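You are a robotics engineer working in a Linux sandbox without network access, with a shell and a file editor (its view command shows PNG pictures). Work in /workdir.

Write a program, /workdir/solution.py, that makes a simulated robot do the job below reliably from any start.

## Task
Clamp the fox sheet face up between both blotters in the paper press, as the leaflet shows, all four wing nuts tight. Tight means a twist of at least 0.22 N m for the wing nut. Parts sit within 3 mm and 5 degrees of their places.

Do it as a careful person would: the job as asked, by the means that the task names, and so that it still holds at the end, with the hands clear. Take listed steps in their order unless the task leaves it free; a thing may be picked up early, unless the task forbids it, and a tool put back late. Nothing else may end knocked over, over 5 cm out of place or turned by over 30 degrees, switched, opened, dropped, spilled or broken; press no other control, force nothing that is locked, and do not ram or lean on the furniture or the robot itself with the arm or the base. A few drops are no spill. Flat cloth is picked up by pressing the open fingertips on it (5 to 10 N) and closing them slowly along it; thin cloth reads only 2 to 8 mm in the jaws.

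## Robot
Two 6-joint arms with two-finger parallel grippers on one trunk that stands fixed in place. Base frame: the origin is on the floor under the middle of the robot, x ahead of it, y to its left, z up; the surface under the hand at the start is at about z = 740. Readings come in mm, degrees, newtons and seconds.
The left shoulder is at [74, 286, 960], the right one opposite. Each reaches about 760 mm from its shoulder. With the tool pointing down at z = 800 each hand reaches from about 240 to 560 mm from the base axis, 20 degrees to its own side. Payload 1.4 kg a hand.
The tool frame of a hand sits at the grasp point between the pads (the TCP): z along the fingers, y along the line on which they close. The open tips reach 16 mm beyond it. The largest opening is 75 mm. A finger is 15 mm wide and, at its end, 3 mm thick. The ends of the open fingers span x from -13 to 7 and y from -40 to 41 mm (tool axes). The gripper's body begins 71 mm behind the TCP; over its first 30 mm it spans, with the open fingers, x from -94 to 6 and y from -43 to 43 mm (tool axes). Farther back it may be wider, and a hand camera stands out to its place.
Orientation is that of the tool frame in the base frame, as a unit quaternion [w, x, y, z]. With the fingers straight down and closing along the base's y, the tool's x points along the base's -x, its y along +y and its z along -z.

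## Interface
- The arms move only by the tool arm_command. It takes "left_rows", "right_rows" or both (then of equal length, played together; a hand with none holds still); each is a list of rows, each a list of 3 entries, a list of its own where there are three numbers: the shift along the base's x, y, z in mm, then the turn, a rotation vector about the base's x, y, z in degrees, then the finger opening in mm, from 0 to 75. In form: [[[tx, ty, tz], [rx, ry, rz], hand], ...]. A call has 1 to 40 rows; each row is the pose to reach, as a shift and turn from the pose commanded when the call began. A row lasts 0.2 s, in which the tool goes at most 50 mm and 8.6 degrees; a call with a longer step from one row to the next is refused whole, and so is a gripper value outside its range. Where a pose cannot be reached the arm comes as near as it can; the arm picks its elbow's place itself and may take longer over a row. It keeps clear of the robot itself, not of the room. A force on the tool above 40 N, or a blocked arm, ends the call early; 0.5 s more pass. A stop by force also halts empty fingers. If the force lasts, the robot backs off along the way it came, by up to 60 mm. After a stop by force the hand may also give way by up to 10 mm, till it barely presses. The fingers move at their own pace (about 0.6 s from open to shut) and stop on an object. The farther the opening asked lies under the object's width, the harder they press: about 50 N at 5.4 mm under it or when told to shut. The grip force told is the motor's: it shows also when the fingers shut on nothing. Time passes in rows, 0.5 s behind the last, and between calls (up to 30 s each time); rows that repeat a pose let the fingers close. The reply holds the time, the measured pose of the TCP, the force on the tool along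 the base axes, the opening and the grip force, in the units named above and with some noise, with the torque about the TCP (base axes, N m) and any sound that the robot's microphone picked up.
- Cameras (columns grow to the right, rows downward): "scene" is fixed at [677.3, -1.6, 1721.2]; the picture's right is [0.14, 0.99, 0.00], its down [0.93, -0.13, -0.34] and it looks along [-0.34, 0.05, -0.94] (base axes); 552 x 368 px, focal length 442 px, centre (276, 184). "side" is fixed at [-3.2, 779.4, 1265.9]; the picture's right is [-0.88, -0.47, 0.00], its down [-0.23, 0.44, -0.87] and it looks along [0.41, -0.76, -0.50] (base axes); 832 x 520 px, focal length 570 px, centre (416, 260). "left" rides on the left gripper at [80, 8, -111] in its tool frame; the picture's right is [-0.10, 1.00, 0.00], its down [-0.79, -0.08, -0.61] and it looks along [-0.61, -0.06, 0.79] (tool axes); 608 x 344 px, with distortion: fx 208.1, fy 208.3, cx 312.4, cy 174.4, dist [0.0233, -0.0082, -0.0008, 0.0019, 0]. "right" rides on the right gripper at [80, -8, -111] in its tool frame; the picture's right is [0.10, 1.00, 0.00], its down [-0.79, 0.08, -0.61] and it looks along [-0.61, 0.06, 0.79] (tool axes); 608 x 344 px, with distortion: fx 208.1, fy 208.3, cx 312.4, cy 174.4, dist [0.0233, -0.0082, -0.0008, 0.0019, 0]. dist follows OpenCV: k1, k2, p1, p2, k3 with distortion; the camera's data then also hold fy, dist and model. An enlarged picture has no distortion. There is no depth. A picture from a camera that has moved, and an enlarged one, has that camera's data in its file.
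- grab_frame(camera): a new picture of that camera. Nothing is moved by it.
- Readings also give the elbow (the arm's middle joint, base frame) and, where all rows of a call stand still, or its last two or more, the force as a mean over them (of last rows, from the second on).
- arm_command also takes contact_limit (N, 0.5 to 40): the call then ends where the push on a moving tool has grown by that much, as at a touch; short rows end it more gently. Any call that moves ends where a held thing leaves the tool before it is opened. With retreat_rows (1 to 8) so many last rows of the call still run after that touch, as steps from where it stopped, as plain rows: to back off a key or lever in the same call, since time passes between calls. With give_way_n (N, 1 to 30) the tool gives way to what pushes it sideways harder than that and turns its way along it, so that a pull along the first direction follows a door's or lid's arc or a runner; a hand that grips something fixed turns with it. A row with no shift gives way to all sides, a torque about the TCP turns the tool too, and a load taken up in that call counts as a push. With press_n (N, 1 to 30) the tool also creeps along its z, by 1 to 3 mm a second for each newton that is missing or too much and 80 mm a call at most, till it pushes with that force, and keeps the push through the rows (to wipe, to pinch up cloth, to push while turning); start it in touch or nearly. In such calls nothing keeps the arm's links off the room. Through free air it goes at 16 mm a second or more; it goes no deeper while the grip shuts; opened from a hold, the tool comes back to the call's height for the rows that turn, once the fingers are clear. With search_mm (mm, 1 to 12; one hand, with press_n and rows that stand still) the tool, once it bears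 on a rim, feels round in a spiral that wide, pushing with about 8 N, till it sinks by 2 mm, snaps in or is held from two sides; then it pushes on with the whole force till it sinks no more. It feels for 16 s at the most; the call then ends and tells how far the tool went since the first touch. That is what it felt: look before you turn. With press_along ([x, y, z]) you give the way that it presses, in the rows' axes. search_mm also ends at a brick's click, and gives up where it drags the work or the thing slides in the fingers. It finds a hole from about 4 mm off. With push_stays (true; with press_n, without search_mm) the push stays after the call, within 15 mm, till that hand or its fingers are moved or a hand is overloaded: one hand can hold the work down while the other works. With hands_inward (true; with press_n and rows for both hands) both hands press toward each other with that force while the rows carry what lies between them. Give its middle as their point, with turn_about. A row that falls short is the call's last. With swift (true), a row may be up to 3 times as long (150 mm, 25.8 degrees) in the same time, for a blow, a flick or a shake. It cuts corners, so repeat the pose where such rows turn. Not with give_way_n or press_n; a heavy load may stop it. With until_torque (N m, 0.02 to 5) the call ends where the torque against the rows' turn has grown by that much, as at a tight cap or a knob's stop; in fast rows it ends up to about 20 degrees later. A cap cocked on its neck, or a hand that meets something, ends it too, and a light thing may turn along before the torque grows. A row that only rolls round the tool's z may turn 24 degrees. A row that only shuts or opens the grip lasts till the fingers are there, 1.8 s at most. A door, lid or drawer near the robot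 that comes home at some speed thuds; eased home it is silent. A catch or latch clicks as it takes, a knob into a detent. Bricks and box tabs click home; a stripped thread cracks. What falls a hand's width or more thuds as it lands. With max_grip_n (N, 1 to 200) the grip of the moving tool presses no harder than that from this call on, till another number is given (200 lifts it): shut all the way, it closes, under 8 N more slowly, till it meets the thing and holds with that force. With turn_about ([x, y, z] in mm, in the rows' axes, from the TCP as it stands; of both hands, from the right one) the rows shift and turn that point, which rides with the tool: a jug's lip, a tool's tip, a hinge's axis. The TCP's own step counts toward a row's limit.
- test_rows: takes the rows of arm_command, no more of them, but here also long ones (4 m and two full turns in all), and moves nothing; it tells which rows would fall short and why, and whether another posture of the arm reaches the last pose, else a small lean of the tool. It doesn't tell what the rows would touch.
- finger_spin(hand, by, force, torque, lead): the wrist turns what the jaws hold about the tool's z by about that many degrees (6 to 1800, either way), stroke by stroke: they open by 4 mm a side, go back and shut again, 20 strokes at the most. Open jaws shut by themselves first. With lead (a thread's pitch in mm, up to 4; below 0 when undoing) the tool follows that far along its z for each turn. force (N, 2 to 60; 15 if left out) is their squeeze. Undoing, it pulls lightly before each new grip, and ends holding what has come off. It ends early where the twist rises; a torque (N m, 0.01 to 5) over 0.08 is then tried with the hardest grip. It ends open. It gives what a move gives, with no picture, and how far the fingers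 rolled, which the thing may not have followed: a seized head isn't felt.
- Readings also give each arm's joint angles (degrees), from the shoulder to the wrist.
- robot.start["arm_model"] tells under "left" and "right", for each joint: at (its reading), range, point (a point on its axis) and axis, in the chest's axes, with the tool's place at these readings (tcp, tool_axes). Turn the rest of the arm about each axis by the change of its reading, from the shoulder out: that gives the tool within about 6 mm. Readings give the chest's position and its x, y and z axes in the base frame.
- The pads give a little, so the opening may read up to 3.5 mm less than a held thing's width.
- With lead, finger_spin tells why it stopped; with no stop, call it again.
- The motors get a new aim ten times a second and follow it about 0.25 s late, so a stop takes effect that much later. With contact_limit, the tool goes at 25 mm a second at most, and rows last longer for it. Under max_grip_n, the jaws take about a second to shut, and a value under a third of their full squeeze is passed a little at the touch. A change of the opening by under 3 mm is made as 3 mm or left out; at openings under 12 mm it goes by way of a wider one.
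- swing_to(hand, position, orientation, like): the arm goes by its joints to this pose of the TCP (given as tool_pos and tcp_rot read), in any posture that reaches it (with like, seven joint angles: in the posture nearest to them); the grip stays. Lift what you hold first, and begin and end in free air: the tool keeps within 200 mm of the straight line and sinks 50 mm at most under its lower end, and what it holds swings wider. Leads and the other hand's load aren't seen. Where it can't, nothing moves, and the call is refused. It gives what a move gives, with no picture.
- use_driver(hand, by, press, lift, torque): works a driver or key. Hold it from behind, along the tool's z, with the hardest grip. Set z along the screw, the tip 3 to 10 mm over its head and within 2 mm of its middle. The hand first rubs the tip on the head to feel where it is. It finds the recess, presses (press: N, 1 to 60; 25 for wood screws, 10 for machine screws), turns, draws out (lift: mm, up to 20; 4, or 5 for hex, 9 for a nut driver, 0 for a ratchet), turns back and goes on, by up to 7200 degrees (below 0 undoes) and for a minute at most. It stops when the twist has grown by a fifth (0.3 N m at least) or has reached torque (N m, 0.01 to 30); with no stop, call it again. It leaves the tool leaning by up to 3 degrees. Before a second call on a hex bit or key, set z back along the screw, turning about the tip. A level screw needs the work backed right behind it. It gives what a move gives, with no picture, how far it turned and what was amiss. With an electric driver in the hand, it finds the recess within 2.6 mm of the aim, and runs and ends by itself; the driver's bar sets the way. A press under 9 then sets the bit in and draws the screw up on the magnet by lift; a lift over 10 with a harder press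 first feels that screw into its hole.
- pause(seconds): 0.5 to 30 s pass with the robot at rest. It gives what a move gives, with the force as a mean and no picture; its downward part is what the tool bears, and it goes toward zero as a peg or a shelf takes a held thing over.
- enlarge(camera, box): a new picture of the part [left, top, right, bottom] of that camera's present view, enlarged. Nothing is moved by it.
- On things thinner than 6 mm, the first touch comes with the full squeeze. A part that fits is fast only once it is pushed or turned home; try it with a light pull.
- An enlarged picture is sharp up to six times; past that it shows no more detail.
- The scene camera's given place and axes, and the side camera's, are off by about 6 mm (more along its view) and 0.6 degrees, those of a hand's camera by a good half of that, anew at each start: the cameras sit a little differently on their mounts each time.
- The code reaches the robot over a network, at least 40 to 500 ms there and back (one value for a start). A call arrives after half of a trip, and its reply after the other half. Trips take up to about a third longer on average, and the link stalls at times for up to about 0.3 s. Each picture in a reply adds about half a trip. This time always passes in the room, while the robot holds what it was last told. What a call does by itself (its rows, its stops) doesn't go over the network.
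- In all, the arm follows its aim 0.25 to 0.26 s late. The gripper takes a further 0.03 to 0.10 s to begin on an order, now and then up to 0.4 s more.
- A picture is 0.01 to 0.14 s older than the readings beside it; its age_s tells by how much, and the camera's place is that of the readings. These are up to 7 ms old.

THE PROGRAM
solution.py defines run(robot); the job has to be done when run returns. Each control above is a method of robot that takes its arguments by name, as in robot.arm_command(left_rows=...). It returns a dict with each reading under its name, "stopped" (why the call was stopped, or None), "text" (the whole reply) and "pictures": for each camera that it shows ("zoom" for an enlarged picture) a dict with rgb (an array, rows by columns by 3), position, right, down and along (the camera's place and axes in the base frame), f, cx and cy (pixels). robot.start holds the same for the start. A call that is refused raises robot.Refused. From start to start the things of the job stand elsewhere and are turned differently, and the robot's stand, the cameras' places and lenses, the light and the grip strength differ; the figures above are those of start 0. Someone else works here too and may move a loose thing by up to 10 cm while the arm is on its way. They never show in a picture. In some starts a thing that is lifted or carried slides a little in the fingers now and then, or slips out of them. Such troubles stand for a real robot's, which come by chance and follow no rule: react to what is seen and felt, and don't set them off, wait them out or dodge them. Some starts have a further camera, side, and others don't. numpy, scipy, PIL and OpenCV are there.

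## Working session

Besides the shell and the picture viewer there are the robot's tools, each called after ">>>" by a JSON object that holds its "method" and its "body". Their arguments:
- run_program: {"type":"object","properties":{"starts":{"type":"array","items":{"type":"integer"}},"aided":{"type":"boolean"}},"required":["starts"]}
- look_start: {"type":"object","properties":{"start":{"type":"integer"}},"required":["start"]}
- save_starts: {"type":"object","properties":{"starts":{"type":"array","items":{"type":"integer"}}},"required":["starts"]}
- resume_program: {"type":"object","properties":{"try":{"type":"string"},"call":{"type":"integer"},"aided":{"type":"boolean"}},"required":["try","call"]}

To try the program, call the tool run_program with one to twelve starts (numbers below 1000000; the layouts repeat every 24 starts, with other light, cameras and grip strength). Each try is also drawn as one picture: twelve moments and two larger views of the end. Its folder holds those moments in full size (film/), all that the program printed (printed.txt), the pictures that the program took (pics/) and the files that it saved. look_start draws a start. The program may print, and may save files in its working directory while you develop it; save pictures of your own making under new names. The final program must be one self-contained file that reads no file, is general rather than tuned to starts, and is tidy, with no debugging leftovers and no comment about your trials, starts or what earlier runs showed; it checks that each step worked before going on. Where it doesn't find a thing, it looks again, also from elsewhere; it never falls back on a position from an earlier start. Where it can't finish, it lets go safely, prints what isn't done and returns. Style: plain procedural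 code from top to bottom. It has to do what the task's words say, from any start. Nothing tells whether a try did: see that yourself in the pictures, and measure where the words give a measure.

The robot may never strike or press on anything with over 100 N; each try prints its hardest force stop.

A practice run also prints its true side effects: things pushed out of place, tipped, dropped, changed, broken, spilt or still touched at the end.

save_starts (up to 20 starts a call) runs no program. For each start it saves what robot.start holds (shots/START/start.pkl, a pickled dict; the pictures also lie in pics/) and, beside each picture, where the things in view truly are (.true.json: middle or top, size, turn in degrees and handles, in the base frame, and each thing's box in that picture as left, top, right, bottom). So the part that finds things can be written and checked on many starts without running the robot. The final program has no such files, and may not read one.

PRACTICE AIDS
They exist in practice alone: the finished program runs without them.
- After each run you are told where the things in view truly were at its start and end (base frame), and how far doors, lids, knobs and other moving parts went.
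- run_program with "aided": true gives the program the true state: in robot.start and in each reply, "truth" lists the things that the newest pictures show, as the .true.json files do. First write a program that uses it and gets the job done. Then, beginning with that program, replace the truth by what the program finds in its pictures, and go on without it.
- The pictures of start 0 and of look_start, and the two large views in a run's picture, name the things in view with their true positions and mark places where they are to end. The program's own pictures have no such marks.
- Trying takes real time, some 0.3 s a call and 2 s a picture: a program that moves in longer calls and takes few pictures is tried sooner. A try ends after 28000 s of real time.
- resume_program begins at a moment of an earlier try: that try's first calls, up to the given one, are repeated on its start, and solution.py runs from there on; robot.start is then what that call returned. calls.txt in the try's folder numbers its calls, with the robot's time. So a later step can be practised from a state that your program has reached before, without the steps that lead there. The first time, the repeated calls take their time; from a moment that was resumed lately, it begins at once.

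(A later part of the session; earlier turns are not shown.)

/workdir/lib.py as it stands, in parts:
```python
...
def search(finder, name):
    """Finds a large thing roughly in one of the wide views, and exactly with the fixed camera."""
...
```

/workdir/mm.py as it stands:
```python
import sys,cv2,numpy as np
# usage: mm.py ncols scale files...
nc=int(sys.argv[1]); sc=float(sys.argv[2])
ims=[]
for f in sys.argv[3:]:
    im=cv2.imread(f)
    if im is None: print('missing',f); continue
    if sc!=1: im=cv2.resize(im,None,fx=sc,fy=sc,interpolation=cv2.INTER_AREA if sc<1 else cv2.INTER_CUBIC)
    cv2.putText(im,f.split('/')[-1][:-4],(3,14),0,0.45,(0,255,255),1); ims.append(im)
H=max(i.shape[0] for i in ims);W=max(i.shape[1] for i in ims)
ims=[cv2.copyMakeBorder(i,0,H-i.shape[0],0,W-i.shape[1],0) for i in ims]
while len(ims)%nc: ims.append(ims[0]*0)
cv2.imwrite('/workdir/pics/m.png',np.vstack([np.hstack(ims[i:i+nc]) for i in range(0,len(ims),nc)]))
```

```bash
cd /workdir; cat src/e_survey.py
```

```text
# ---------------------------------------------------------------- finding the things

MAP = np.stack(np.meshgrid(np.arange(180, 820, 2.0), np.arange(-600, 820, 2.0), indexing="ij"), -1)
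# Where the sheets stand in their rack, in the order in which they are laid.
SLOTS = [(BLOTTER, 2, 67), (FOX, 49, 57.5), (BLOTTER, -48, 67)]


def new_part(kind, T, state="loose"):
    return SimpleNamespace(kind=kind, T=T, state=state, offset=np.zeros(3), aim=np.zeros(3))


def box_of(part):
    return part.T @ flat(*part.kind.middle), part.kind.half


def obstacles():
    """Boxes (pose, half sizes) round everything that the arms must keep clear of."""
    if not job.surveyed:
        return {"unknown": (flat(750, 0, 750), (500, 1200, 130))}
    boxes = {"trunk": (np.eye(4), TRUNK),
             "table": (job.board @ flat(200, 0, -58), (410, 1200, 50)),
             "board": (job.board @ flat(0, 0, -20), (*BOARD, 20)),
             "leaflet": (job.board @ pose(rot(Y, 31), [255, 60, 120]), (6, 270, 165)),
             "shirts": (job.board @ flat(100, -850, 40), (250, 380, 60)),
             "base": (job.base @ flat(0, 0, -11), (*PRESS, 11)),
             "rack": (job.rack @ flat(0, 0, 14), (50, 70, 14))}
    for i, stud in enumerate(STUDS):
        boxes["stud%d" % i] = (job.base @ flat(*stud + STUD_HEIGHT / 2 * Z), (4, 4, STUD_HEIGHT / 2))
    if job.plate.state != "held":
        boxes["plate"] = (job.plate.T @ flat(0, 0, PLATE_THICK / 2), (*PRESS, PLATE_THICK / 2))
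        boxes["handle"] = (job.plate.T @ flat(0, 0, HANDLE_TOP / 2), (*HANDLE, HANDLE_TOP / 2))
    for part in job.sheets + job.washers + job.nuts:
        if part.state != "held":
            boxes[name_of(part)] = box_of(part)
    return boxes


def name_of(part):
    return "handle" if part is job.plate else "part%d" % id(part)


def map_points(z):
    return np.dstack([MAP, np.full(MAP.shape[:2], z)])


def top_down(view, z):
    """The view drawn as a map of the level z, and which of the map's cells it shows."""
    return sample(view.image, project(view, map_points(z))), in_sight(view, map_points(z))


def masked_mean(values, mask, kernel):
    total, weight = (cv2.filter2D(a.astype("f4"), -1, kernel.astype("f4"), borderType=cv2.BORDER_CONSTANT)
                     for a in (values * mask, mask))
    return total / np.maximum(weight, 0.5 * kernel.sum())


def peaks(score, apart, count):
    """Map cells of the highest scores, at least so many mm apart."""
    score, cells = score.copy(), []
    for _ in range(count):
        cell = np.unravel_index(score.argmax(), score.shape)
        if score[cell] > 0:
            cells.append(cell)
        score[np.linalg.norm(MAP - MAP[cell], axis=2) < apart] = 0
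    return cells


def rectangles(evidence, half, z, yaws, allowed, count):
    """Poses of the rectangles that best match a map of evidence for (1) and against (-1) them."""
    reach = 2 * int(np.hypot(*half) / 2) + 20
    offsets = np.stack(np.meshgrid(*[np.arange(-reach, reach + 1, 2.0)] * 2, indexing="ij"), -1)
    scores = []
    for yaw in yaws:
        beyond = (np.abs(offsets @ rot(Z, yaw)[:2, :2]) - half).max(-1)
        kernel = np.where(beyond < 0, 1, -1.0 * (beyond < 18)).astype("f4")
        scores.append(cv2.filter2D(evidence.astype("f4"), -1, kernel, borderType=cv2.BORDER_CONSTANT))
    scores = np.array(scores)
    return [flat(*MAP[cell], z, yaws[scores[:, cell[0], cell[1]].argmax()])
            for cell in peaks(scores.max(0) * allowed, 150, count)]


def over_board(points, margin):
    return (np.abs(apply(inv(job.board), points)[..., :2]) < np.add(BOARD, margin)).all(-1)


def find_board(view):
    image, shown = top_down(view, BOARD_Z)
    bare = shown & (woody(image) < 0.2) & (bluish(image) < 0.2) & (image[..., 1] > 30)
    near = (np.abs(MAP - [490, 100]) < [200, 350]).all(-1)
    table, board = np.percentile(greenness(image)[bare & near], [15, 85])
    evidence = (2 * ramp(greenness(image), table, board) - 1) * bare
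    boards = rectangles(evidence, BOARD, BOARD_Z, np.arange(-8, 8.1, 1), near, 1)
    if not boards:
        raise Trouble("the drawing board was not found")
    rim = [along_sides(corners(BOARD), 40) + (green_inside,)]
    job.board = fit(view, boards[0], rim, [10, 10, 0.01, 0.01, 0.01, 2], [6, 4, 2])[0]


def wooden_rectangles(view):
    image, shown = top_down(view, 762)
    wood = np.maximum(woody(image), bluish(image) * (job.sheets[0].state == "laid"))
    evidence = (2 * wood - 1) * shown * (apply(inv(job.board), map_points(762))[..., 0] > -BOARD[0] - 25)
    return rectangles(evidence, PRESS, 762, np.arange(0, 180, 5), over_board(map_points(762), 60), 3)


def whole_board(margin):
    return apply(job.board, corners(np.add(BOARD, margin)))


def locate_base(view, guess, reach):
    return locate(view, BASE, swivelled(guess, (0, -4, 4)), reach, [30, 30, 30, 5, 5, 5])


def locate_plate(view, guess, reach):
    """The plate as it lies like the guess, or tilted from that where this fits clearly better."""
    kind = COVERED_PLATE if job.closed else PLATE
    guesses = nudged(best_overlaps(view, kind, swivelled(guess, (0, -4, 4, -8, 8)), reach)[0])
    level, level_fit = best_fit(view, kind, guesses, 5, [30, 30, 3, 0.3, 0.3, 5], 0.94)
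    tilted, tilted_fit = best_fit(view, kind, [level] + guesses, 5, [30, 30, 4, 3, 3, 5], max(0.85, level_fit - 0.02))
    return (tilted, tilted_fit) if tilted_fit > level_fit + 0.03 else (level, level_fit)


def find_base(view):
    """The base by the outline on its top; once its height is known, also by its rim, as sheets hide that outline."""
    for T in wooden_rectangles(view):
        close, T = scene_view(apply(T, corners(PRESS)), 35), levelled(T, BASE_Z)
        if job.base is None:
            base, found = locate_base(close, T, 30)
        else:
            base, found = locate(close, RIMMED_BASE, swivelled(T, (0, -4, 4)), 30, [30, 30, 0.02, 0.02, 0.02, 5])
        show("base", close, T[:3, 3], found)  # DEV
        if found > 0.6:
            return base
    return None


def find_plate(view):
    """The plate on the board or, once it is laid, on the press; it is first sought where it was last."""
    laid, best = job.plate.state == "laid", (None, 0.6)
    guesses = [T @ flat(0, 0, 0, turn) for T in wooden_rectangles(view) for turn in (0, 90)]
    for T in guesses if job.plate.T is None else [job.plate.T] + guesses:
        if best[1] < 0.8 and (laid or np.linalg.norm((T - job.base)[:2, 3]) > 120):
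            close = scene_view(apply(T, corners(PRESS)), 35)
            plate, found = locate_plate(close, levelled(T, job.plate.T[2, 3] if laid else BOARD_Z), 30)
            show("plate", close, T[:3, 3], found)  # DEV
            best = (plate, found) if found > best[1] else best
    return best[0]


def slot_pose(rack, index):
    kind, y, z = SLOTS[index]
    return rack @ pose(rot(X, 2 if kind is FOX else -2) @ np.c_[-X, Z, Y], [0, y, z])


def find_rack(view):
    """Finds the rack by the blotters that stand in it; returns its pose or None."""
    standing = [i for i in (0, 2) if job.sheets[i].state == "racked"]
    blotters = make_kind([apply(slot_pose(np.eye(4), i), BLOTTER.body[0]) for i in standing], bluish, blue_inside, 5)
    image, shown = top_down(view, 830)
    allowed = shown & over_board(map_points(830), 30) & (box_distance(job.base, (*PRESS, 99), map_points(830)) > 30)
    for cell in peaks(cv2.GaussianBlur((bluish(image) * allowed).astype("f4"), (0, 0), 20), 100, 2):
        guesses = [flat(*MAP[cell], BOARD_Z, yaw) @ flat(*-blotters.middle * [1, 1, 0]) for yaw in range(-24, 25, 4)]
        close = scene_view(apply(guesses[6], np.vstack(blotters.body)), 45)
        rack, found = locate(close, blotters, guesses, 45, [30, 30, 2, 1, 1, 5])
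        show("rack", close, rack[:3, 3], heading(rack[:3, 0]), found)  # DEV
        if found > 0.35:
            return levelled(rack, BOARD_Z)
    return None


def hidden_by_things(view, z, on_plate):
    """Which cells of the map of the level z are covered by the large things or hidden behind them."""
    bodies = [apply(job.plate.T, PLATE.body[1]), apply(job.rack, block((70, 70), 0, 28))]
    bodies += [apply(sheet.T, sheet.kind.body[0]) for sheet in job.sheets if sheet.state == "racked"]
    bodies += [apply(job.base, cylinder(20, 0, 45) + stud) for stud in STUDS]
    bodies += [] if on_plate else [apply(job.base, BASE.body[0]), apply(job.plate.T, PLATE.body[0])]
    mask = np.zeros(view.image.shape[:2], "u1")
    for body in bodies + view.screens:
        if apply(inv(view.T), body)[:, 2].min() > 20:
            cv2.fillConvexPoly(mask, cv2.convexHull(project(view, body).astype("i4")), 1)
    return sample(mask.astype("f4"), project(view, map_points(z))) > 0.1


def over_plate(points):
    return (np.abs(apply(inv(job.plate.T), points)[..., :2]) < PRESS).all(-1)


def floor_at(points, margin=0):
    """The height of what bears things at these points, with the board grown by the margin."""
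    level = np.where(over_board(points, margin), BOARD_Z, TABLE_Z)
    return np.where(over_plate(points), job.plate.T[2, 3] + PLATE_THICK, level)


def resting(kind, R, point, level):
    """The pose of a part that is turned as R and rests on the level with its middle over the point."""
    T = pose(R, point - R @ kind.middle)
    return shifted(T, (level - apply(T, np.vstack(kind.body))[:, 2].min()) * Z)


def resting_poses(kind, point):
    """Groups of the ways in which a nut or a washer can lie at this place, the likeliest first."""
    levels = sorted({float(floor_at(point, margin)) for margin in (-14, 14)}, reverse=True)
    if kind is NUT:
        return [[resting(kind, rot(Z, yaw) @ rot(X, -tilt), point, level)
                 for tilt in tilts for yaw in range(0, 360 if tilt % 180 else 180, 15)]
                for level in levels for tilts in ((0, 90), (121, 180))]
    poses = [resting(kind, np.eye(3), point, level) for level in levels]
    local = apply(inv(job.board), point)
    for axis in np.flatnonzero(np.abs(np.abs(local[:2]) - BOARD) < 14):
        across = np.cross(Z, job.board[:3, axis] * np.sign(local[axis]))
        poses += [pose(rot(across, tilt), [*point[:2], BOARD_Z + 1.5]) for tilt in (22, 40)]
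    on_rim = [rot(Z, yaw) @ rot(X, 90) for yaw in range(0, 180, 15)]
    return [poses, [resting(kind, R, point, level) for level in levels for R in on_rim]]


def press_in_front(view, point):
    """The body of the press, if that can hide a part which stands beside it at this point."""
    eye, spot = apply(inv(job.base), [view.T[:3, 3], point])[:, :2]
    beside = np.abs(spot) > PRESS
    if not beside.any() or (beside & (eye * np.sign(spot) > PRESS)).any():
        return []
    return [apply(job.base, block(PRESS, -17, (stack_height(3) + PLATE_THICK) * job.closed))]


def locate_small(view, kind, point, reach, likely=()):
    """The pose of a nut or a washer near the point, and how well it fits both the view and what it rests on.

    A hand's camera knows its own height less well than the fixed one, so it also goes by the part's apparent size.
    """
    def rated(guess, spread):
        T, found = best_fit(view, kind, [guess], 1 + reach / 6, spread)
        body = apply(T, np.vstack(kind.body))
        sunk, floating = (floor_at(body, -3) - body[:, 2]).max(), (body[:, 2] - floor_at(body, 3)).min()
        return T, found - 0.3 * ramp(max(sunk, floating) - doubt, 0, 4)

    view.screens = view.screens + press_in_front(view, point)
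    give = 4 if kind is NUT else 2 if floor_at(point, -14) == floor_at(point, 14) else 10
    doubt, depth, levels = (3, 1.5, [0]) if view.T[2, 3] > 1400 else (18, 5, [0, -10, 10])
    best = (None, -1.0)
    for guesses in [[shifted(T, z * Z)] for T in likely for z in levels] + resting_poses(kind, point):
        for guess in best_overlaps(view, kind, guesses, reach)[:4] + guesses[:1]:
            T, found = rated(guess, [20, 20, depth if tilt_of(guess) < 150 else 1.5, give, give, 15])
            best = (T, found) if found > best[1] + 0.03 else best
            if best[1] > 0.85:
                break
        if best[1] > 0.85:
            break
    else:
        leaning, found = rated(best[0], [20, 20, 2 * depth, 20, 20, 15])
        best = (leaning, found) if found > best[1] + 0.12 else best
    fit(view, best[0], kind, [0.01] * 6, [2])  # DEV
    return (best[0] @ pose(FLIP, 0 * Z), best[1]) if kind is WASHER and tilt_of(best[0]) > 110 else best


def credit(view, kind, T):
    """How far a fit counts: a streak of shade has the shape of a washer on its rim, but runs on beyond its ends."""
    if kind is NUT or tilt_of(T) < 55:
        return 1.0
    along = unit(np.cross(T[:3, 2], Z))
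    patches = T[:3, 3] + np.outer([-16, 16, -7, 7], along)[:, None] + box_points((2, 2, 0), 2)
    colours = sample(view.image, project(view, patches)).mean(1)
    return 0.55 + 0.25 * ramp(contrast(colours[:2], colours[2:]).min(), 0.08, 0.25)


def plainly_seen(sightings):
    return [T for T, found in sightings if found > 0.7]


def find_small(view, look, kind, sightings, on_plate):
    """Adds to the sightings (pose, fit) the nuts or washers that the view shows, each rated by a closer look."""
    z = job.plate.T[2, 3] + PLATE_THICK + 6 if on_plate else BOARD_Z + 6
    image, shown = top_down(view, z)
    shown &= ~hidden_by_things(view, z, on_plate) & (over_plate(map_points(z)) == on_plate)
    radius = np.hypot(*np.mgrid[-30:31:2, -30:31:2])
    inner = 10 if kind is WASHER else 14
    values = kind.likeness(image)
    score = (masked_mean(values, shown, radius < inner)
             - masked_mean(values, shown, (radius > inner + 4) & (radius < inner + 12)))
    if kind is WASHER and not on_plate:
        score *= 1 - ramp(cv2.blur(brassy(image).astype("f4"), (9, 9)), 0.05, 0.2)
    ahead = apply(inv(job.board), map_points(z))[..., 0]
    allowed = shown & over_board(map_points(z), 130) & (ahead > -BOARD[0] - 45) & (ahead < BOARD[0] + 22)
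    for cell in peaks((score - 0.08) * allowed, 20, 14):
        known = plainly_seen(sightings)
        if len(known) >= 4 or any(np.linalg.norm(MAP[cell] - apply(T, kind.middle)[:2]) < 14 for T in known):
            continue
        point = np.r_[MAP[cell], z]
        close = look(point, 35)
        T, found = locate_small(close, kind, point, 14)
        found *= credit(close, kind, T)
        show("small", close, MAP[cell], score[cell], T[:3, 3], tilt_of(T), found)  # DEV
        same = [np.linalg.norm((T - other)[:3, 3]) < 12 for other, _ in sightings]
        if found > max([0.55] + [rival[1] for rival in itertools.compress(sightings, same)]):
            sightings[:] = [sighting for sighting, replaced in zip(sightings, same) if not replaced] + [(T, found)]


def viewpoints():
    """Wide views of the board, each with a way to look closer: from the fixed camera, then from the hands."""
    for _ in range(2):
        yield scene_view(whole_board(100), 0), scene_view
    for arm, y in ((job.arms[0], 430), (job.arms[0], 130), (job.arms[1], -130), (job.arms[1], -330)):
        if not arm.held:
            travel(arm, pose(pointing_down(0, -3), [335, y, 925]), 75)
            yield hand_view(arm, whole_board(100), 0), lambda points, pad: hand_view(arm, points, pad)
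            park(arm)


def search(finder, name):
    """Finds a large thing roughly in one of the wide views, and exactly with the fixed camera."""
    for view, _ in viewpoints():
        for arm in job.arms:
            park(arm)
        T = finder(view)
        if T is not None:
            return T
    raise Trouble("the %s was not found" % name)


def search_small(kind, parts, everywhere):
    """Finds the loose washers or nuts anew; where more are sighted than there can be, the plainest count."""
    parts[:] = [part for part in parts if part.state != "loose"]
    sightings = [(part.T, np.inf) for part in parts]
    for view, look in viewpoints():
        for on_plate in (False, True):
            if len(plainly_seen(sightings)) < 4:
                find_small(view, look, kind, sightings, on_plate)
        if len(plainly_seen(sightings)) >= 4 or not everywhere:
            break
    sightings.sort(key=lambda sighting: -sighting[1])
    parts += [new_part(kind, T) for T, _ in sightings[len(parts):4]]


def press_parts():
    return [part for part in job.sheets + [job.plate] + job.washers + job.nuts if part.state in ("laid", "on")]


def press_is_at(base):
    """Notes a new place of the base and of all that is on it; the base looks the same from both ends."""
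    base = base @ flat(0, 0, 0, 180 * (base[:3, 0] @ job.base[:3, 0] < 0))
    for part in press_parts():
        part.T = base @ inv(job.base) @ part.T
    job.base = base


def level_camera():
    """Finds the board and the base, and corrects the fixed camera so that the base is level and at its height."""
    find_board(scene_view(map_points(BOARD_Z)[::30, ::30], 0))
    base = search(find_base, "press base")
    job.base = levelled(base, BASE_Z)
    job.scene_pose = job.base @ inv(base) @ job.scene_pose
    find_board(scene_view(whole_board(100), 0))


def survey():
    """Finds all the things where they are now."""
    for arm in job.arms:
        park(arm)
    if job.base is None:
        level_camera()
    elif job.plate.state == "laid":
        plate = levelled(search(find_plate, "press"), BASE_Z)
        press_is_at(plate)
    else:
        press_is_at(levelled(search(find_base, "press base"), BASE_Z))
    if job.plate.state == "loose":
        job.plate.T = search(find_plate, "plate")
    if job.sheets[2].state == "racked":
        job.rack = search(find_rack, "rack of sheets")
    for i, sheet in enumerate(job.sheets):
        sheet.T = slot_pose(job.rack, i) if sheet.state == "racked" else sheet.T
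    if job.closed:
        check_studs()
    search_small(WASHER, job.washers, job.plate.state == "laid")
    search_small(NUT, job.nuts, job.plate.state == "laid")
    job.surveyed = True
```

```bash
cd /workdir; python3 mm.py 2 1 runs/092_start177/pics/000_scene.png runs/092_start177/pics/006_zoom.png; cat src/c_vis.py
```

```text
# ---------------------------------------------------------------- pictures

def camera_pose(picture):
    axes = np.c_[picture["right"], picture["down"], picture["along"]]
    return pose(Rotation.from_matrix(axes).as_matrix(), picture["position"])


def brightened(image, values, level):
    """The image, made brighter where the brightest of these values fall short of the level."""
    return (image * np.clip(level / (np.percentile(values[::3, ::3], 97) + 1), 1, 5)).astype("f4")


def make_view(picture, T):
    """A picture from a camera at T; screens are bodies that hide things, decoys mark edges that are not to count."""
    image = brightened(picture["rgb"], picture["rgb"].max(2), 110)
    return SimpleNamespace(image=image, T=T, f=picture["f"], centre=np.array([picture["cx"], picture["cy"]]),
                           screens=[], decoys=np.zeros(image.shape[:2], "f4"))


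def altered(view, **changes):
    return SimpleNamespace(**{**vars(view), **changes})


def project(view, P):
    Q = (np.asarray(P, float) - view.T[:3, 3]) @ view.T[:3, :3]
    return Q[..., :2] / np.maximum(Q[..., 2:], 1) * view.f + view.centre


def back_project(view, pixels, z):
    """Where the rays through the pixels meet the level z."""
    xy = (np.asarray(pixels, float) - view.centre) / view.f
    rays = np.concatenate([xy, np.ones_like(xy[..., :1])], -1) @ view.T[:3, :3].T
    return view.T[:3, 3] + rays * (z - view.T[2, 3]) / rays[..., 2:]


def sample(image, pixels):
    grid = (pixels.reshape(len(pixels), -1, 2) - 0.5).astype("f4")
    values = cv2.remap(image, grid, None, cv2.INTER_LINEAR, borderMode=cv2.BORDER_REPLICATE)
    return values.reshape(pixels.shape[:-1] + image.shape[2:])


def enlarged(camera, T, points, pad):
    """An enlarged picture, from a camera at pose T, that holds the points and pad mm round them."""
    whole = make_view(job.robot.start["pictures"][camera], T)
    size = np.array(whole.image.shape[1::-1], float)
    points = np.reshape(points, (-1, 3))
    pixels = project(whole, points)
    border = pad * whole.f / max(60, apply(inv(T), points)[:, 2].mean())
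    low, high = np.clip(pixels.min(0) - border, 0, size), np.clip(pixels.max(0) + border, 0, size)
    half = size / 2 * np.clip(((high - low) / size).max(), 1 / 6, 0.97)
    middle = np.clip((low + high) / 2, half, size - half)
    box = [int(round(v)) for v in np.r_[middle - half, middle + half]]
    return make_view(job.robot.enlarge(camera=camera, box=box)["pictures"]["zoom"], T)


def finger_bodies(arm):
    rim = np.array([[7, 0, 17], [-6, 0, 17], [7, 4, 17], [-6, 4, 17], [7, 17, -30], [7, 0, -30],
                    [-48, 0, -30], [-48, 8, -30]]) + arm.gap / 2 * Y
    return [apply(tool_pose(arm), rim * [1, side, 1]) for side in (1, -1)]


def arm_bodies(arm, q):
    """Convex bodies round the gripper, its camera and the forearm."""
    T, joints = true_pose(arm, q), chain(arm, q + arm.errors[:6])[0] + arm.errors[12:15]
    return [apply(T, block((52, 45), -200, -30) - 45 * X), apply(T, block((55, 20), -142, -100) + 55 * X),
            (joints[2:5, None] + 36 * np.vstack([np.eye(3), -np.eye(3)])).reshape(-1, 3)]


def scene_view(points, pad):
    view = enlarged("scene", job.scene_pose, points, pad)
    for arm in job.arms:
        view.screens += finger_bodies(arm) + arm_bodies(arm, arm.q)
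    return view


def hand_view(arm, points, pad):
    view = enlarged(arm.name, tool_pose(arm) @ camera_mount(arm), points, pad)
    view.screens = finger_bodies(arm)
    return view


def mark_decoy(view, outline, width):
    pixels = np.round(project(view, outline) - 0.5).astype("i4")
    cv2.polylines(view.decoys, [pixels], True, 1.0, int(width * pixels_per_mm(view, flat(*outline[0]))) + 1)


def in_sight(view, P, border=3):
    pixels = project(view, P)
    return ((pixels > border) & (pixels < np.array(view.image.shape[1::-1]) - border)).all(-1)


# ---------------------------------------------------------------- colours

def tints(colour):
    """Logarithms of red over green, blue over green, and green."""
    logs = np.log(colour + 4)
    return logs[..., 0] - logs[..., 1], logs[..., 2] - logs[..., 1], logs[..., 1]


def woody(colour):
    red, blue, _ = tints(colour)
    return ramp(red - blue, 0.10, 0.22) * ramp(red, 0.0, 0.06)


def brassy(colour):
    red, blue, _ = tints(colour)
    return ramp(-blue, 0.12, 0.35) * ramp(-blue - 1.5 * red, -0.05, 0.12)


def bluish(colour):
    red, blue, _ = tints(colour)
    return ramp(blue - red, 0.2, 0.32) * ramp(blue, 0.04, 0.1)


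def steely(colour):
    return ramp(colour[..., 2] / (colour[..., 0] + 10), 0.6, 0.85) * ramp(colour[..., 2], 40, 90)


def greenness(colour):
    red, blue, _ = tints(colour)
    return -red - blue / 2


def darkness(colour):
    return (5.5 - tints(colour)[2]) * (1 - woody(colour) / 4)


def contrast(a, b):
    return np.abs(a - b).sum(-1) / (a + b + 20).sum(-1)


# An edge rule rates the colours just inside, on and just outside a supposed edge.

def dark_line(inside, on, outside):
    sides = np.minimum(inside[..., 1], outside[..., 1])
    return np.clip((sides - on[..., 1]) / (sides + 10), 0, 1) * np.maximum(woody(inside), woody(outside))


def any_edge(inside, on, outside):
    return contrast(inside, outside)


def dark_inside(inside, on, outside):
    return np.maximum((outside - inside).sum(-1), 0) / (inside + outside + 20).sum(-1)


def white_inside(inside, on, outside):
    paler = np.maximum(inside.min(-1) - outside.min(-1), 0) / (inside.min(-1) + outside.min(-1) + 20)
    return paler * (1 - bluish(inside)) * (1 - woody(inside))


def dark_on_wood(inside, on, outside):
    (red, blue, _), (other_red, other_blue, _) = tints(outside), tints(inside)
    browner = ramp(red - blue - other_red + other_blue, 0.15, 0.3)
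    return np.maximum(contrast(inside, outside) * browner, dark_inside(inside, on, outside) / 4)


def grey_inside(inside, on, outside):
    less_green = (greenness(outside) - greenness(inside) - 0.04) * ramp(outside[..., 1], 15, 40) * (1 - woody(inside))
    return np.maximum(dark_inside(inside, on, outside), less_green / 2)


def green_inside(inside, on, outside):
    return contrast(inside, outside) * ramp(greenness(inside) - greenness(outside), 0, 0.08) * (1 - woody(outside))


def bluer(a, b):
    (red, blue, _), (other_red, other_blue, _) = tints(a), tints(b)
    return ramp(blue - red - other_blue + other_red, 0.05, 0.18) * ramp(blue - red, 0, 0.12)


def blue_inside(inside, on, outside):
    return contrast(inside, outside) * np.maximum(bluish(inside), bluer(inside, outside))


def blue_outside(inside, on, outside):
    return contrast(inside, outside) * bluer(outside, inside)


def shaded_outside(inside, on, outside):
    (red, blue, green), (other_red, other_blue, other_green) = tints(inside), tints(outside)
    step = green - np.minimum(other_green, tints(on)[2])
    return step * (1 - ramp(np.abs(blue - red - other_blue + other_red), 0.08, 0.16))


def brass_inside(inside, on, outside):
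    return contrast(inside, outside) * np.maximum(brassy(inside) - 0.7 * brassy(outside), 0)
```

View /workdir/pics/m.png

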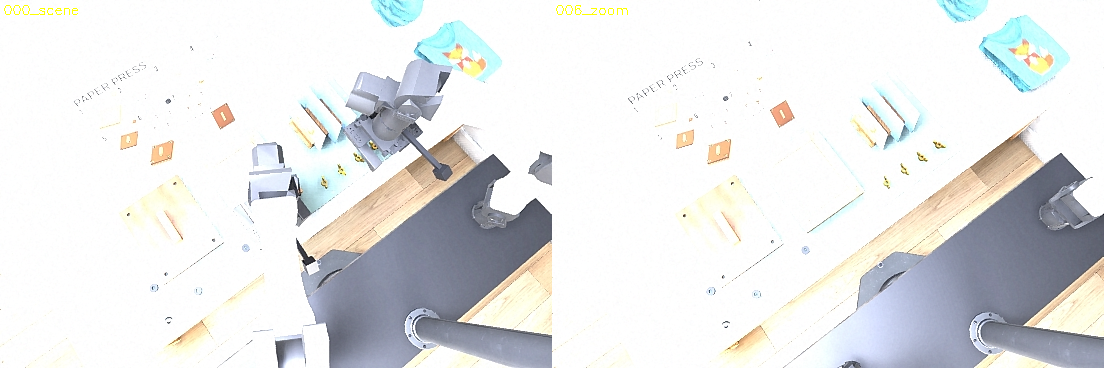

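```bash
cd /workdir; python3 mm.py 2 1 runs/092_start177/pics/000_side.png runs/092_start177/pics/000_left.png runs/092_start177/pics/000_right.png runs/092_start177/pics/095_zoom.png; cat runs/092_start177/calls.txt | head -12; python3 - <<'E'
import glob,cv2,numpy as np,re
seen={}
for f in sorted(glob.glob('runs/*/pics/000_scene.png'))+sorted(glob.glob('shots/*/pics/*scene.png')):
    m=re.search(r'start(\d+)',f) or re.search(r'shots/(\d+)',f)
    s=int(m.group(1))
    if s in seen: continue
    im=cv2.imread(f)
    seen[s]=((im.min(2)>248).mean(),(im.max(2)>252).mean())
o=sorted(seen.items(),key=lambda kv:-kv[1][0])
print(len(o));print([(s,round(a,2),round(b,2)) for s,(a,b) in o[:20]])
E
```

```text
1 0.8 s swing_to
2 4.5 s arm_command
3 5.3 s swing_to
4 8.8 s arm_command
5 8.9 s enlarge
6 11.1 s pause
7 11.9 s arm_command
8 12.7 s arm_command
9 14.3 s pause
10 15.1 s arm_command
11 15.9 s arm_command
12 16.0 s enlarge
67
[(177, np.float64(0.65), np.float64(0.73)), (154, np.float64(0.04), np.float64(0.05)), (34, np.float64(0.03), np.float64(0.08)), (39, np.float64(0.02), np.float64(0.02)), (182, np.float64(0.02), np.float64(0.02)), (18, np.float64(0.02), np.float64(0.02)), (30, np.float64(0.02), np.float64(0.02)), (180, np.float64(0.02), np.float64(0.01)), (22, np.float64(0.02), np.float64(0.02)), (186, np.float64(0.02), np.float64(0.02)), (32, np.float64(0.02), np.float64(0.02)), (35, np.float64(0.01), np.float64(0.02)), (5, np.float64(0.01), np.float64(0.02)), (165, np.float64(0.01), np.float64(0.02)), (16, np.float64(0.01), np.float64(0.02)), (20, np.float64(0.01), np.float64(0.02)), (181, np.float64(0.01), np.float64(0.01)), (169, np.float64(0.01), np.float64(0.01)), (11, np.float64(0.01), np.float64(0.01)), (4, np.float64(0.01), np.float64(0.01))]
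```

View /workdir/pics/m.png

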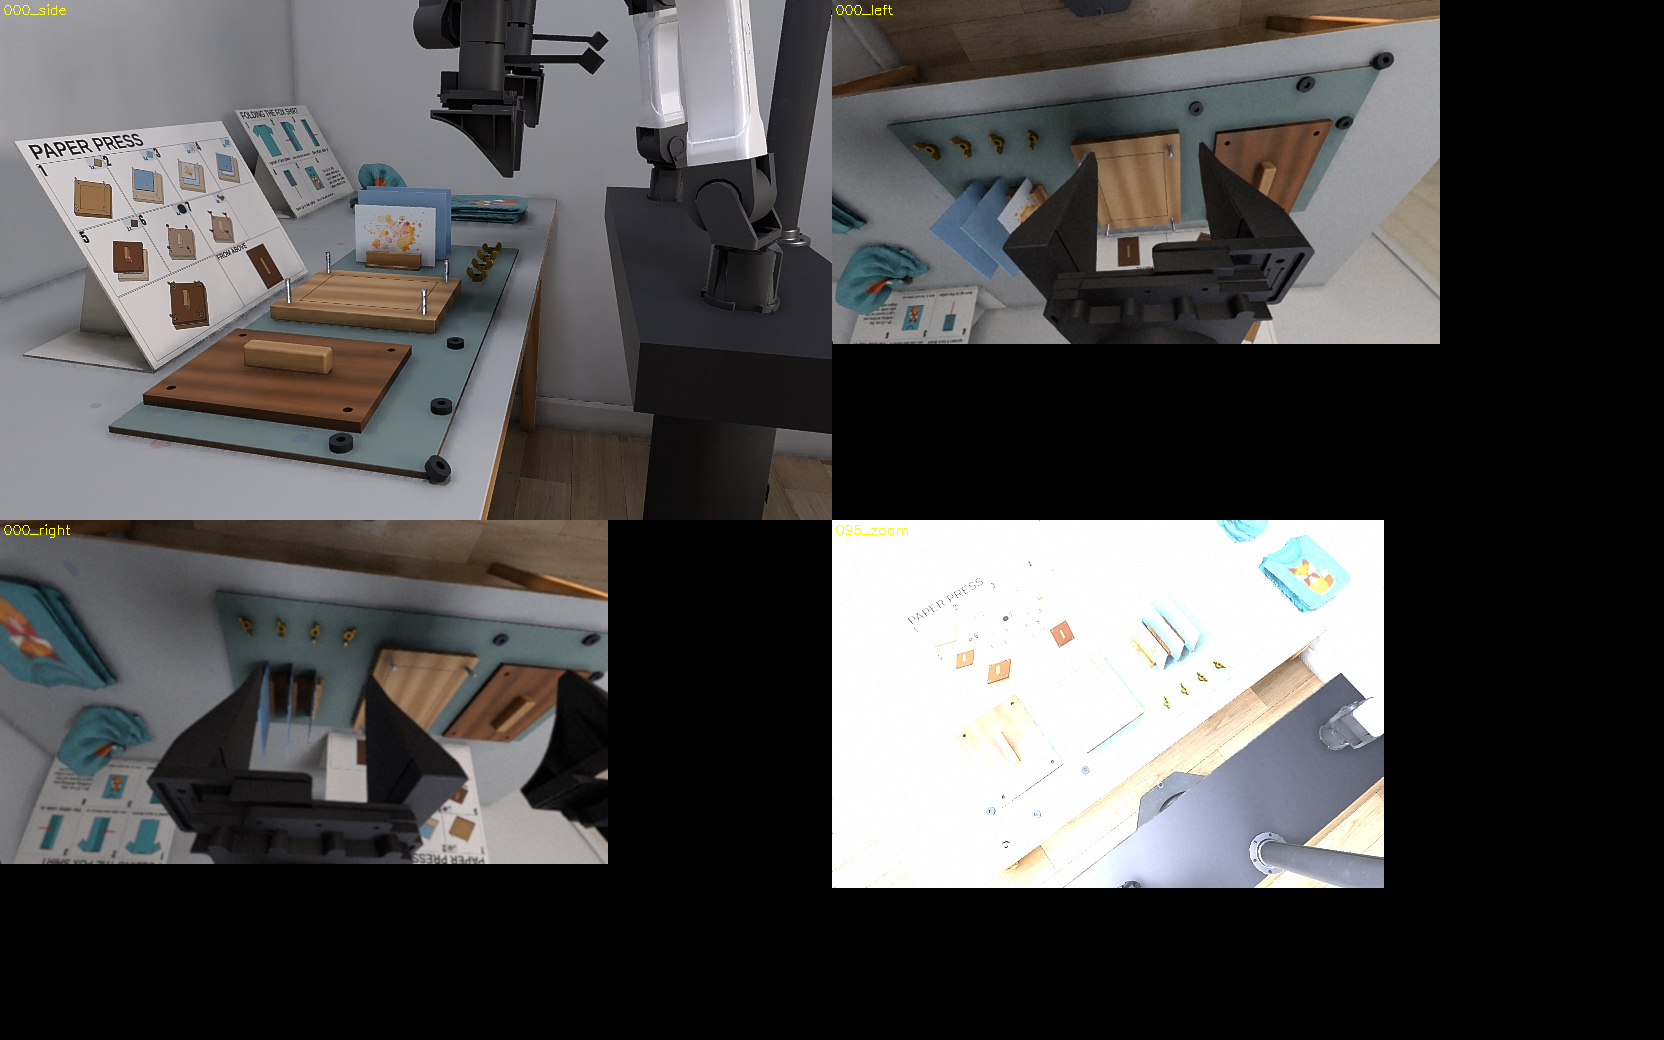

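```bash
cd /workdir; cat src/k_nuts.py src/m_steps.py
```

```text
# ---------------------------------------------------------------- wing nuts

PITCH, NUT_OPENING = 1.25, 56
# The nuts are first left this far over their washers, so that none of them tips the plate.
SLACK = 0.9
TIGHT_TORQUE = 0.36


def middle_yaw(arm, point):
    """The yaw of the hand over the point at which the wrist can turn equally far both ways."""
    outward = heading(point - arm.root)
    return outward - joints_for(arm, round_hub(point, outward))[0][5]


def spin_room(arm, seat, base=None):
    """The room to spare that the arm has for half-turn strokes at this stud."""
    outward, room = heading(stud_tip(seat, base) - arm.root), 99
    for turn in (0, 90, -90, 45, -45):
        T = on_stud(seat, outward + turn, SPIN_LEAN, base)
        room = min(room, joints_for(arm, shifted(T, 40 * Z))[1], joints_for(arm, T)[1])
        if room < 0 or room_for(arm, T, NUT_OPENING, ["stud", "part", "base", "plate", "handle"], lift=40) < 0:
            return -1
    return room


def spinners(seat):
    """The arms that can turn a nut on this stud, the one with the most room first."""
    rated = [(spin_room(arm, seat), arm) for arm in job.arms]
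    return [arm for room, arm in sorted(rated, key=lambda r: -r[0]) if room > 0]


def round_hub(bottom, yaw):
    """The tool pose with the fingers round the hub of a nut whose underside is at this point."""
    return tips_round(bottom + 6 * Z, pointing_down(yaw, SPIN_LEAN), bottom[2] + 3)


def swing(arm, T, axis, degrees, speed=25, **options):
    """Takes the tool from T round the upright line through the point axis."""
    poses = [turned(T, axis, Z, a) for a in np.linspace(0, degrees, int(abs(degrees) / 12) + 2)[1:]]
    return glide(arm, *poses, speed=speed, **options)


def see_gap(view, nut, level):
    """The middle of the washer's top, which is at this level, and the gap to the nut over it; None if it is hidden."""
    view = altered(view, screens=view.screens + [apply(nut, piece) for piece in NUT.body])
    sight, best, enough = nut[:3, 3] - view.T[:3, 3], None, 0.35
    away = unit(sight * [1, 1, 0])
    for aside in (0, 3, -3, 6, -6):
        guess = shifted(flat(*nut[:2, 3], level - 4), aside * away)
        washer, found = best_fit(view, COVERED_WASHER, [guess], 3, [5, 5, 0.02, 0.02, 0.02, 0.02])
        foot = apply(washer, 4 * Z)
        gap = nut[2, 3] - level + sight[2] * ((foot - nut[:3, 3]) @ away) / (sight @ away)
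        if -3 < gap < 11 and found > enough:
            best, enough = (foot, gap), found
            show("washer", view, gap, found)  # DEV
        if enough > 0.7:
            break
    return best


def see_nut(arm, seat, foot, gap, yaws):
    """Measures a nut on its stud: the middle of the washer's top, the gap between them and the wings' heading."""
    guesses, sightings = [flat(*foot + gap * Z, yaw) for yaw in yaws], []
    for reach in (12, 26):
        view = hand_view(arm, [foot - 8 * Z, foot + 30 * Z], reach + 16)
        sightings.append((view,) + locate(view, NUT, guesses, reach, [10, 10, 0.02, 0.02, 0.02, 8]))
        log("sighting", reach, sightings[-1][1][:3, 3] - foot, sightings[-1][2])  # DEV
        if sightings[-1][2] > 0.45:
            break
    view, nut, found = max(sightings, key=lambda sighting: sighting[2])
    if found < 0.3:
        raise Trouble("a nut does not stand on its stud as it should")
    seen = see_gap(view, nut, foot[2])
    if not seen and not seat.down:
        raise Trouble("no washer shows under a nut")
    foot, gap = seen or (nut[:3, 3] - gap * Z, gap)
    nut, found = best_fit(view, NUT, [pose(nut[:3, :3], foot + gap * Z)], 1.5, [0.1, 0.1, 3, 0.02, 0.02, 5])
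    show("nut", view, nut[2, 3] - foot[2], heading(nut[:3, 0]), found)  # DEV
    gap = np.clip(nut[2, 3] - foot[2], 0, 10)
    seat.nut.T = flat(*stud_tip(seat) + (gap - bare_length(seat)) * Z, heading(nut[:3, 0]))
    return foot, gap, heading(nut[:3, 0])


def check_studs():
    """Looks with the fixed camera whether a washer or a nut has stayed on a stud or has left it."""
    for seat in job.seats:
        tip = stud_tip(seat)
        view, guesses = scene_view(tip, 40), [flat(*tip - 6 * Z, yaw) for yaw in range(0, 180, 15)]
        upright = locate(view, NUT, guesses, 11, [10, 10, 0.02, 0.02, 0.02, 8])[1]
        show("census", view, seat.index, upright)  # DEV
        if not seat.washer and washer_is_on(view, seat, tip):
            seat.washer = new_part(WASHER, washer_place(seat, tip), "on")
            job.washers.append(seat.washer)
        elif seat.washer and not seat.nut and upright > 0.45:
            seat.nut = new_part(NUT, flat(*tip - 3 * Z), "on")
            job.nuts.append(seat.nut)
        elif seat.nut and not seat.down and upright < 0.3:
            seat.nut.state, seat.nut = "loose", None


def start_nut(arm, seat):
    """Sets the held nut on the stud, gives it half a turn and tries with a light pull that the thread has taken."""
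    yaw = middle_yaw(arm, stud_tip(seat)) + 90
    for tip in touch_downs(arm, seat, yaw):
        arm.threading = True
        checked(swing(arm, holding_over(arm, tip, yaw, -9), tip, -180, 18))
        checked(glide(arm, holding_over(arm, tip, yaw - 180, 7), speed=4))
        log("pull", gap_over(arm, tip), arm.force)  # DEV
        if gap_over(arm, tip)[2] < 2.5 and arm.force[2] < -2.5:
            break
        checked(glide(arm, holding_over(arm, tip, yaw - 180, 12), speed=4))
        arm.threading = gap_over(arm, tip)[2] < 4
        checked(swing(arm, holding_over(arm, tip, yaw - 180, 12), tip, 180))
    checked(send(arm, [forward(arm, arm.q)]))
    seat.nut = arm.held
    let_go(arm, NUT_OPENING, "on")


def wings_at(arm, foot, wings):
    """The yaw that lines the fingers up with the wings, and how far the wrist can turn on from there."""
    middle = middle_yaw(arm, foot)
    ahead = 18 + wrap(wings - middle - 18, 180)
    return middle + ahead, ahead + 108


def come_to_nut(arm, seat):
    """Brings the open fingers to a nut on its stud and measures it."""
    foot = stud_tip(seat) - bare_length(seat) * Z
    gap, wings = seat.nut.T[2, 3] - foot[2], heading(seat.nut.T[:3, 0])
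    if np.linalg.norm(tool_pose(arm)[:3, 3] - foot) > 45:
        travel(arm, shifted(round_hub(foot + gap * Z, wings_at(arm, foot, wings)[0]), 26 * Z), NUT_OPENING)
    return see_nut(arm, seat, foot, gap, wings + np.arange(0, 180, 15))


def shut_round(arm, T, width):
    """Shuts the fingers at T on a hub or a stud; goes higher where they meet the washer and lower where they miss."""
    opening = arm.opening
    for _ in range(4):
        settle(arm, T, 1.5, 3)
        gap = fingers(arm, 0)
        log("hub", between(T, tool_pose(arm))[:3], gap)  # DEV
        if width - 4 < gap < width + 2:
            return T
        fingers(arm, opening)
        T = shifted(T, (tool_pose(arm)[2, 3] - T[2, 3] + (3 if gap > width else -3)) * Z)
        checked(glide(arm, T, speed=5))
    raise Trouble("the fingers did not close on a nut or a stud as they should")


def take_hub(arm, bottom, yaw):
    """Turns the open fingers round the stud to the yaw and shuts them on the nut's hub."""
    T, here, outward = round_hub(bottom, yaw), tool_pose(arm), heading(bottom - arm.root)
    start = outward + wrap(heading(-here[:3, 0]) - outward)
    height = (here[2, 3] - T[2, 3]) * (here[2, 3] - T[2, 3] > 8)
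    if abs(yaw - start) > 3:
        checked(swing(arm, shifted(round_hub(bottom, start), height * Z), bottom, yaw - start))
    if height:
        checked(glide(arm, T, speed=10))
    return shut_round(arm, T, 16)


def turn_nut(arm, bottom, wings, degrees, torque, speed):
    """Turns a nut in strokes by the degrees or up to the torque; tells whether the torque stopped it."""
    while degrees > 20:
        yaw, travel_left = wings_at(arm, bottom, wings)
        stroke = min(degrees, 180, travel_left)
        reply = swing(arm, take_hub(arm, bottom, yaw), bottom, -stroke, speed, until_torque=torque)
        log("stroke", stroke, wrap(yaw - heading(-tool_pose(arm)[:3, 0]) - 90) + 90, arm.torque[2], arm.gap, reply["stopped"])  # DEV
        fingers(arm, NUT_OPENING)
        if reply["stopped"]:
            regain(arm)
            return True
        bottom, wings, degrees = bottom - stroke * PITCH / 360 * Z, yaw - stroke + 1, degrees - stroke
    return False


def run_down(arm, seat):
    """Turns a started nut down until it is close over its washer."""
    for _ in range(5):
        foot, gap, wings = come_to_nut(arm, seat)
        degrees = (gap - SLACK) / PITCH * 360
        seat.down = degrees < 90
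        if seat.down:
            break
        turn_nut(arm, foot + gap * Z, wings, min(degrees, 1260), 0.2, 25)
    checked(rise(arm, 35))
    if not seat.down:
        raise Trouble("a nut does not run down")


def tighten(arm, seat):
    """Turns a nut by half a turn at the most; tells whether it got tight and how far it went."""
    foot, gap, wings = come_to_nut(arm, seat)
    tight = turn_nut(arm, foot + gap * Z, wings, 180, TIGHT_TORQUE, 7.5)
    went = (wings - see_nut(arm, seat, foot, gap, wings + np.arange(0, 180, 15))[2] + 10) % 180 - 10
    log("TIGHTEN", seat.index, gap, tight, went)  # DEV
    checked(rise(arm, 35))
    return tight, went


# ---------------------------------------------------------------- the steps of the job

def loose(parts):
    return [part for part in parts if part.state == "loose"]


def in_the_way(target):
    """The loose parts that the press would meet on its way to the target."""
    if np.linalg.norm(between(job.base, target)) < 1:
        return []
    return [part for part in loose(job.washers + job.nuts) if off_path(target, part.T[:3, 3]) < 16 + part.kind.half[0]]


def plan_washer(target):
    """The best way to bring a flat washer straight to a bare stud, or None; those in the press's way go first."""
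    options, first = [], [name_of(part) for part in in_the_way(target)]
    for arm, lean in itertools.product(job.arms, (SPIN_LEAN, 0, 22)):
        takes = [best_grip(arm, part, lean) + (part,) for part in loose(job.washers) if lies_flat(part)]
        puts = [best_approach(arm, seat, lean) + (seat,) for seat in job.seats if not seat.washer]
        for (take_room, turn, part), (put_room, yaw, seat) in itertools.product(takes, puts):
            if take_room > 0 and put_room > 3:
                rating = min(take_room, put_room, 8) - abs(lean - SPIN_LEAN) / 6 + 20 * (name_of(part) in first)
                options.append((rating + whim(), arm, part, turn, lean, seat, yaw))
    return max(options, key=lambda o: o[0])[1:] if options else None


def bring_press():
    """Looks afresh at the press's way to its working place; clears a part off that way, or else tows the press."""
    survey()
    target = working_place()
    if in_the_way(target):
        move_small(in_the_way(target), [], target)
    elif target is not job.base:
        tow_press(target)


def put_washers():
    for _ in range(20):
        bare = [seat for seat in job.seats if not seat.washer]
        if not bare:
            rel("blotter", "press plate", "spacer washer"); snapshot("washers")  # DEV
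            return
        if not loose(job.washers):
            raise Trouble("a washer was not found")
        target = working_place()
        option = plan_washer(target)
        takers = [arm for arm in job.arms if any(best_approach(arm, seat, SPIN_LEAN)[0] > 3 for seat in bare)]
        if option:
            arm, part, turn, lean, seat, yaw = option
            log("WASHER", arm.name, part.T[:3, 3], turn, lean, seat.index, yaw)  # DEV
            if pick_small(arm, part, turn, lean):
                fit_washer(arm, seat, yaw)
        elif target is job.base or takers and (in_the_way(target) or not all(map(lies_flat, loose(job.washers)))):
            first = [name_of(part) for part in in_the_way(target)]
            washers = sorted(loose(job.washers), key=lambda washer: (name_of(washer) not in first, lies_flat(washer)))
            move_small(washers, takers, target)
        else:
            bring_press()
    raise Trouble("the washers are not all on")


def plan_nut():
    """The best way to bring a standing nut straight to a stud that has none, or None."""
    options = []
    for seat in job.seats:
        for arm in [] if seat.nut else spinners(seat):
            for part in filter(lies_flat, loose(job.nuts)):
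                room, turn = best_grip(arm, part, SPIN_LEAN)
                if room > 0:
                    rating = min(room, 6) + min(spin_room(arm, seat), 10) / 2 - part.T[1, 3] / 1000 + whim()
                    options.append((rating, arm, part, turn, seat))
    return max(options, key=lambda o: o[0])[1:] if options else None


def bring_nut(bare):
    """Starts a nut on a stud or, where none lies ready for that, moves one to where it can be taken to the bare one."""
    option = plan_nut()
    if option:
        arm, part, turn, seat = option
        log("NUT", arm.name, part.T[:3, 3], turn, seat.index)  # DEV
        if pick_small(arm, part, turn, SPIN_LEAN):
            start_nut(arm, seat)
    else:
        move_small(sorted(loose(job.nuts), key=lambda nut: -nut.T[1, 3] - 30 * whim()), spinners(bare), job.base)


def put_nuts():
    for _ in range(30):
        target = working_place()
        started = [seat for seat in job.seats if seat.nut and not seat.down]
        bare = [seat for seat in job.seats if not seat.nut]
        if target is not job.base:
            bring_press()
        elif started:
            seat = started[0]
            run_down(min(spinners(seat), key=lambda arm: np.linalg.norm(tool_pose(arm)[:3, 3] - stud_tip(seat))), seat)
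            rel("blotter", "fox sheet"); snapshot("down%d" % sum(seat.down for seat in job.seats))  # DEV
        elif not bare:
            return
        elif not loose(job.nuts):
            raise Trouble("a nut was not found")
        else:
            bring_nut(bare[0])
    raise Trouble("the nuts are not all on")


def tighten_nuts():
    """Goes round crosswise until none of the nuts gives any more at the full twist, which may turn the press too."""
    for _ in range(10):
        for arm in job.arms:
            park(arm)
        see_press(swivelled(job.base, (0, -4, -8)), 30)
        for seat in job.seats:
            if not spinners(seat):
                bring_press()
            elif not seat.tight:
                tight, went = tighten(max(spinners(seat), key=lambda arm: arm.side), seat)
                for other in job.seats:
                    other.tight = tight and (other is seat or other.tight and went < 12)
                rel("blotter", "press plate")  # DEV
        if all(seat.tight for seat in job.seats):
            snapshot("tight")  # DEV
            return
    raise Trouble("the nuts are not all tight")


def return_press():
    for shift, turn in ((5, 3), (8, 5), (20, 10)):
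        way = between(job.base, job.base if job.home is None else job.home)
        if np.linalg.norm(way[:2]) < shift and abs(way[5]) < turn:
            return
        slide_press(job.home)
    raise Trouble("the press is not back at its place")


def calibrate_arms():
    for arm in job.arms:
        if not arm.calibrated:
            calibrate(arm)
    snapshot("cal")  # DEV


# ---------------------------------------------------------------- recovery

def put_away(arm):
    """Sets a held washer or nut down on a free spot."""
    part = arm.held
    checked(rise(arm, 35))
    T = plan_setting_down(arm, part, arm.hold, righting_lean(part.kind, arm.hold)[0], [], job.base)
    if T is None:
        raise Trouble("there is no free spot for the part in the hand")
    set_down(arm, T)


def make_safe(arm):
    """Relaxes the arm, sets down what it holds, except a sheet, and takes the hand clear."""
    part = arm.held
    arm.burden = arm.burden * Z * (not job.closed)
    note(job.robot.pause(seconds=1))
    if arm.adrift:
        regain(arm)
    send(arm, joint_rows(arm, [against_friction(arm, arm.q, arm.q)], 8))
    if any(part is sheet for sheet in job.sheets):
        checked(rise(arm, 30))
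        return
    if part is job.plate and arm.gap > 12 and not job.closed:
        put_plate_back(arm)
    elif part and part is not job.plate and arm.gap > 2 and not arm.threading:
        put_away(arm)
    release(arm)


def release(arm):
    """Opens the hand where it is and takes it up where it is near anything."""
    arm.burden = 0 * Z
    let_go(arm, max(arm.opening, arm.gap + 20))
    if job.closed:
        job.plate.T, job.plate.state = plate_place(), "laid"
    if clearance(arm_balls(arm, arm.q, arm.opening)) < 25:
        rise(arm, 40)


def lower_load(arm):
    """Lowers what the hand holds until it is just over whatever is beneath."""
    for _ in range(4):
        rise(arm, -max(0, clearance(tool_balls(tool_pose(arm), arm.opening, arm.load))), 8)


def withdraw(arm):
    """Lets go safely of anything that the hand still holds and folds the arm away."""
    for action in (make_safe, lower_load, release):
        try:
            if arm.held or arm.opening < 10:
                action(arm)
        except job.mishaps as trouble:
            print("While letting go: %s." % trouble)
    try:
        park(arm)
    except job.mishaps as trouble:
        print("The %s arm is not folded away: %s." % (arm.name, trouble))


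def progress():
    fitted = sum(bool(seat.washer) + bool(seat.nut) + seat.down + seat.tight for seat in job.seats)
    return job.stacked + job.closed + fitted


def whim():
    """A random amount for rating a choice; it grows with each setback without progress, so other ways get tried."""
    return 2.5 * job.setbacks * job.chance.random() if job.setbacks and progress() <= job.reached else 0.0


def attempt(step):
    """Runs a step; after trouble it makes the hands safe, looks round anew and goes on with the step."""
    job.setbacks, job.reached = 0, progress()
    while True:
        try:
            if job.troubled:
                for arm in job.arms:
                    make_safe(arm)
                survey()
                job.troubled = False
            return step()
        except job.mishaps as trouble:
            log("TROUBLE", step.__name__, repr(trouble), "" if isinstance(trouble, Trouble) else __import__("traceback").format_exc()); snapshot("trouble%d" % job.calls)  # DEV
            job.setbacks = 1 if progress() > job.reached else job.setbacks + 1
            job.troubled, job.reached = True, max(job.reached, progress())
            if job.setbacks == 12:
                raise Trouble(str(trouble))


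def start_job(robot):
    job.robot, job.mishaps = robot, (Trouble, robot.Refused, ValueError, cv2.error)
    job.robot = Spy(robot)  # DEV
    job.arms = [make_arm("left"), make_arm("right")]
    note(robot.start)
    job.scene_pose = camera_pose(robot.start["pictures"]["scene"])
    job.sheets, job.plate = [new_part(kind, None, "racked") for kind, _, _ in SLOTS], new_part(PLATE, None)
    job.washers, job.nuts, job.seats = [], [], new_seats()
    job.base = job.home = None
    job.setbacks, job.chance = 0, np.random.default_rng(0)
    job.stacked, job.surveyed, job.closed, job.troubled = 0, False, False, False


STEPS = [(survey, "finding the parts"), (calibrate_arms, "calibrating the arms"), (stack_sheets, "laying the sheets"),
         (lay_plate, "laying the plate"), (survey, "finding the washers and nuts"),
         (put_washers, "putting on the washers"), (put_nuts, "putting on the nuts"),
         (tighten_nuts, "tightening the nuts"), (survey, "looking at the press"),
         (return_press, "sliding the press back to its place")]


def do_steps(steps):
    for i, (step, _) in enumerate(steps):
        try:
            attempt(step)
        except Trouble as trouble:
            print("Not done: %s (%s)." % (", ".join(name for _, name in steps[i:]), trouble))
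            return False
    return True


def run(robot):
    start_job(robot)
    if do_steps(STEPS):
        print("The press is loaded and its four nuts are tight.")
    for arm in job.arms:
        withdraw(arm)
```

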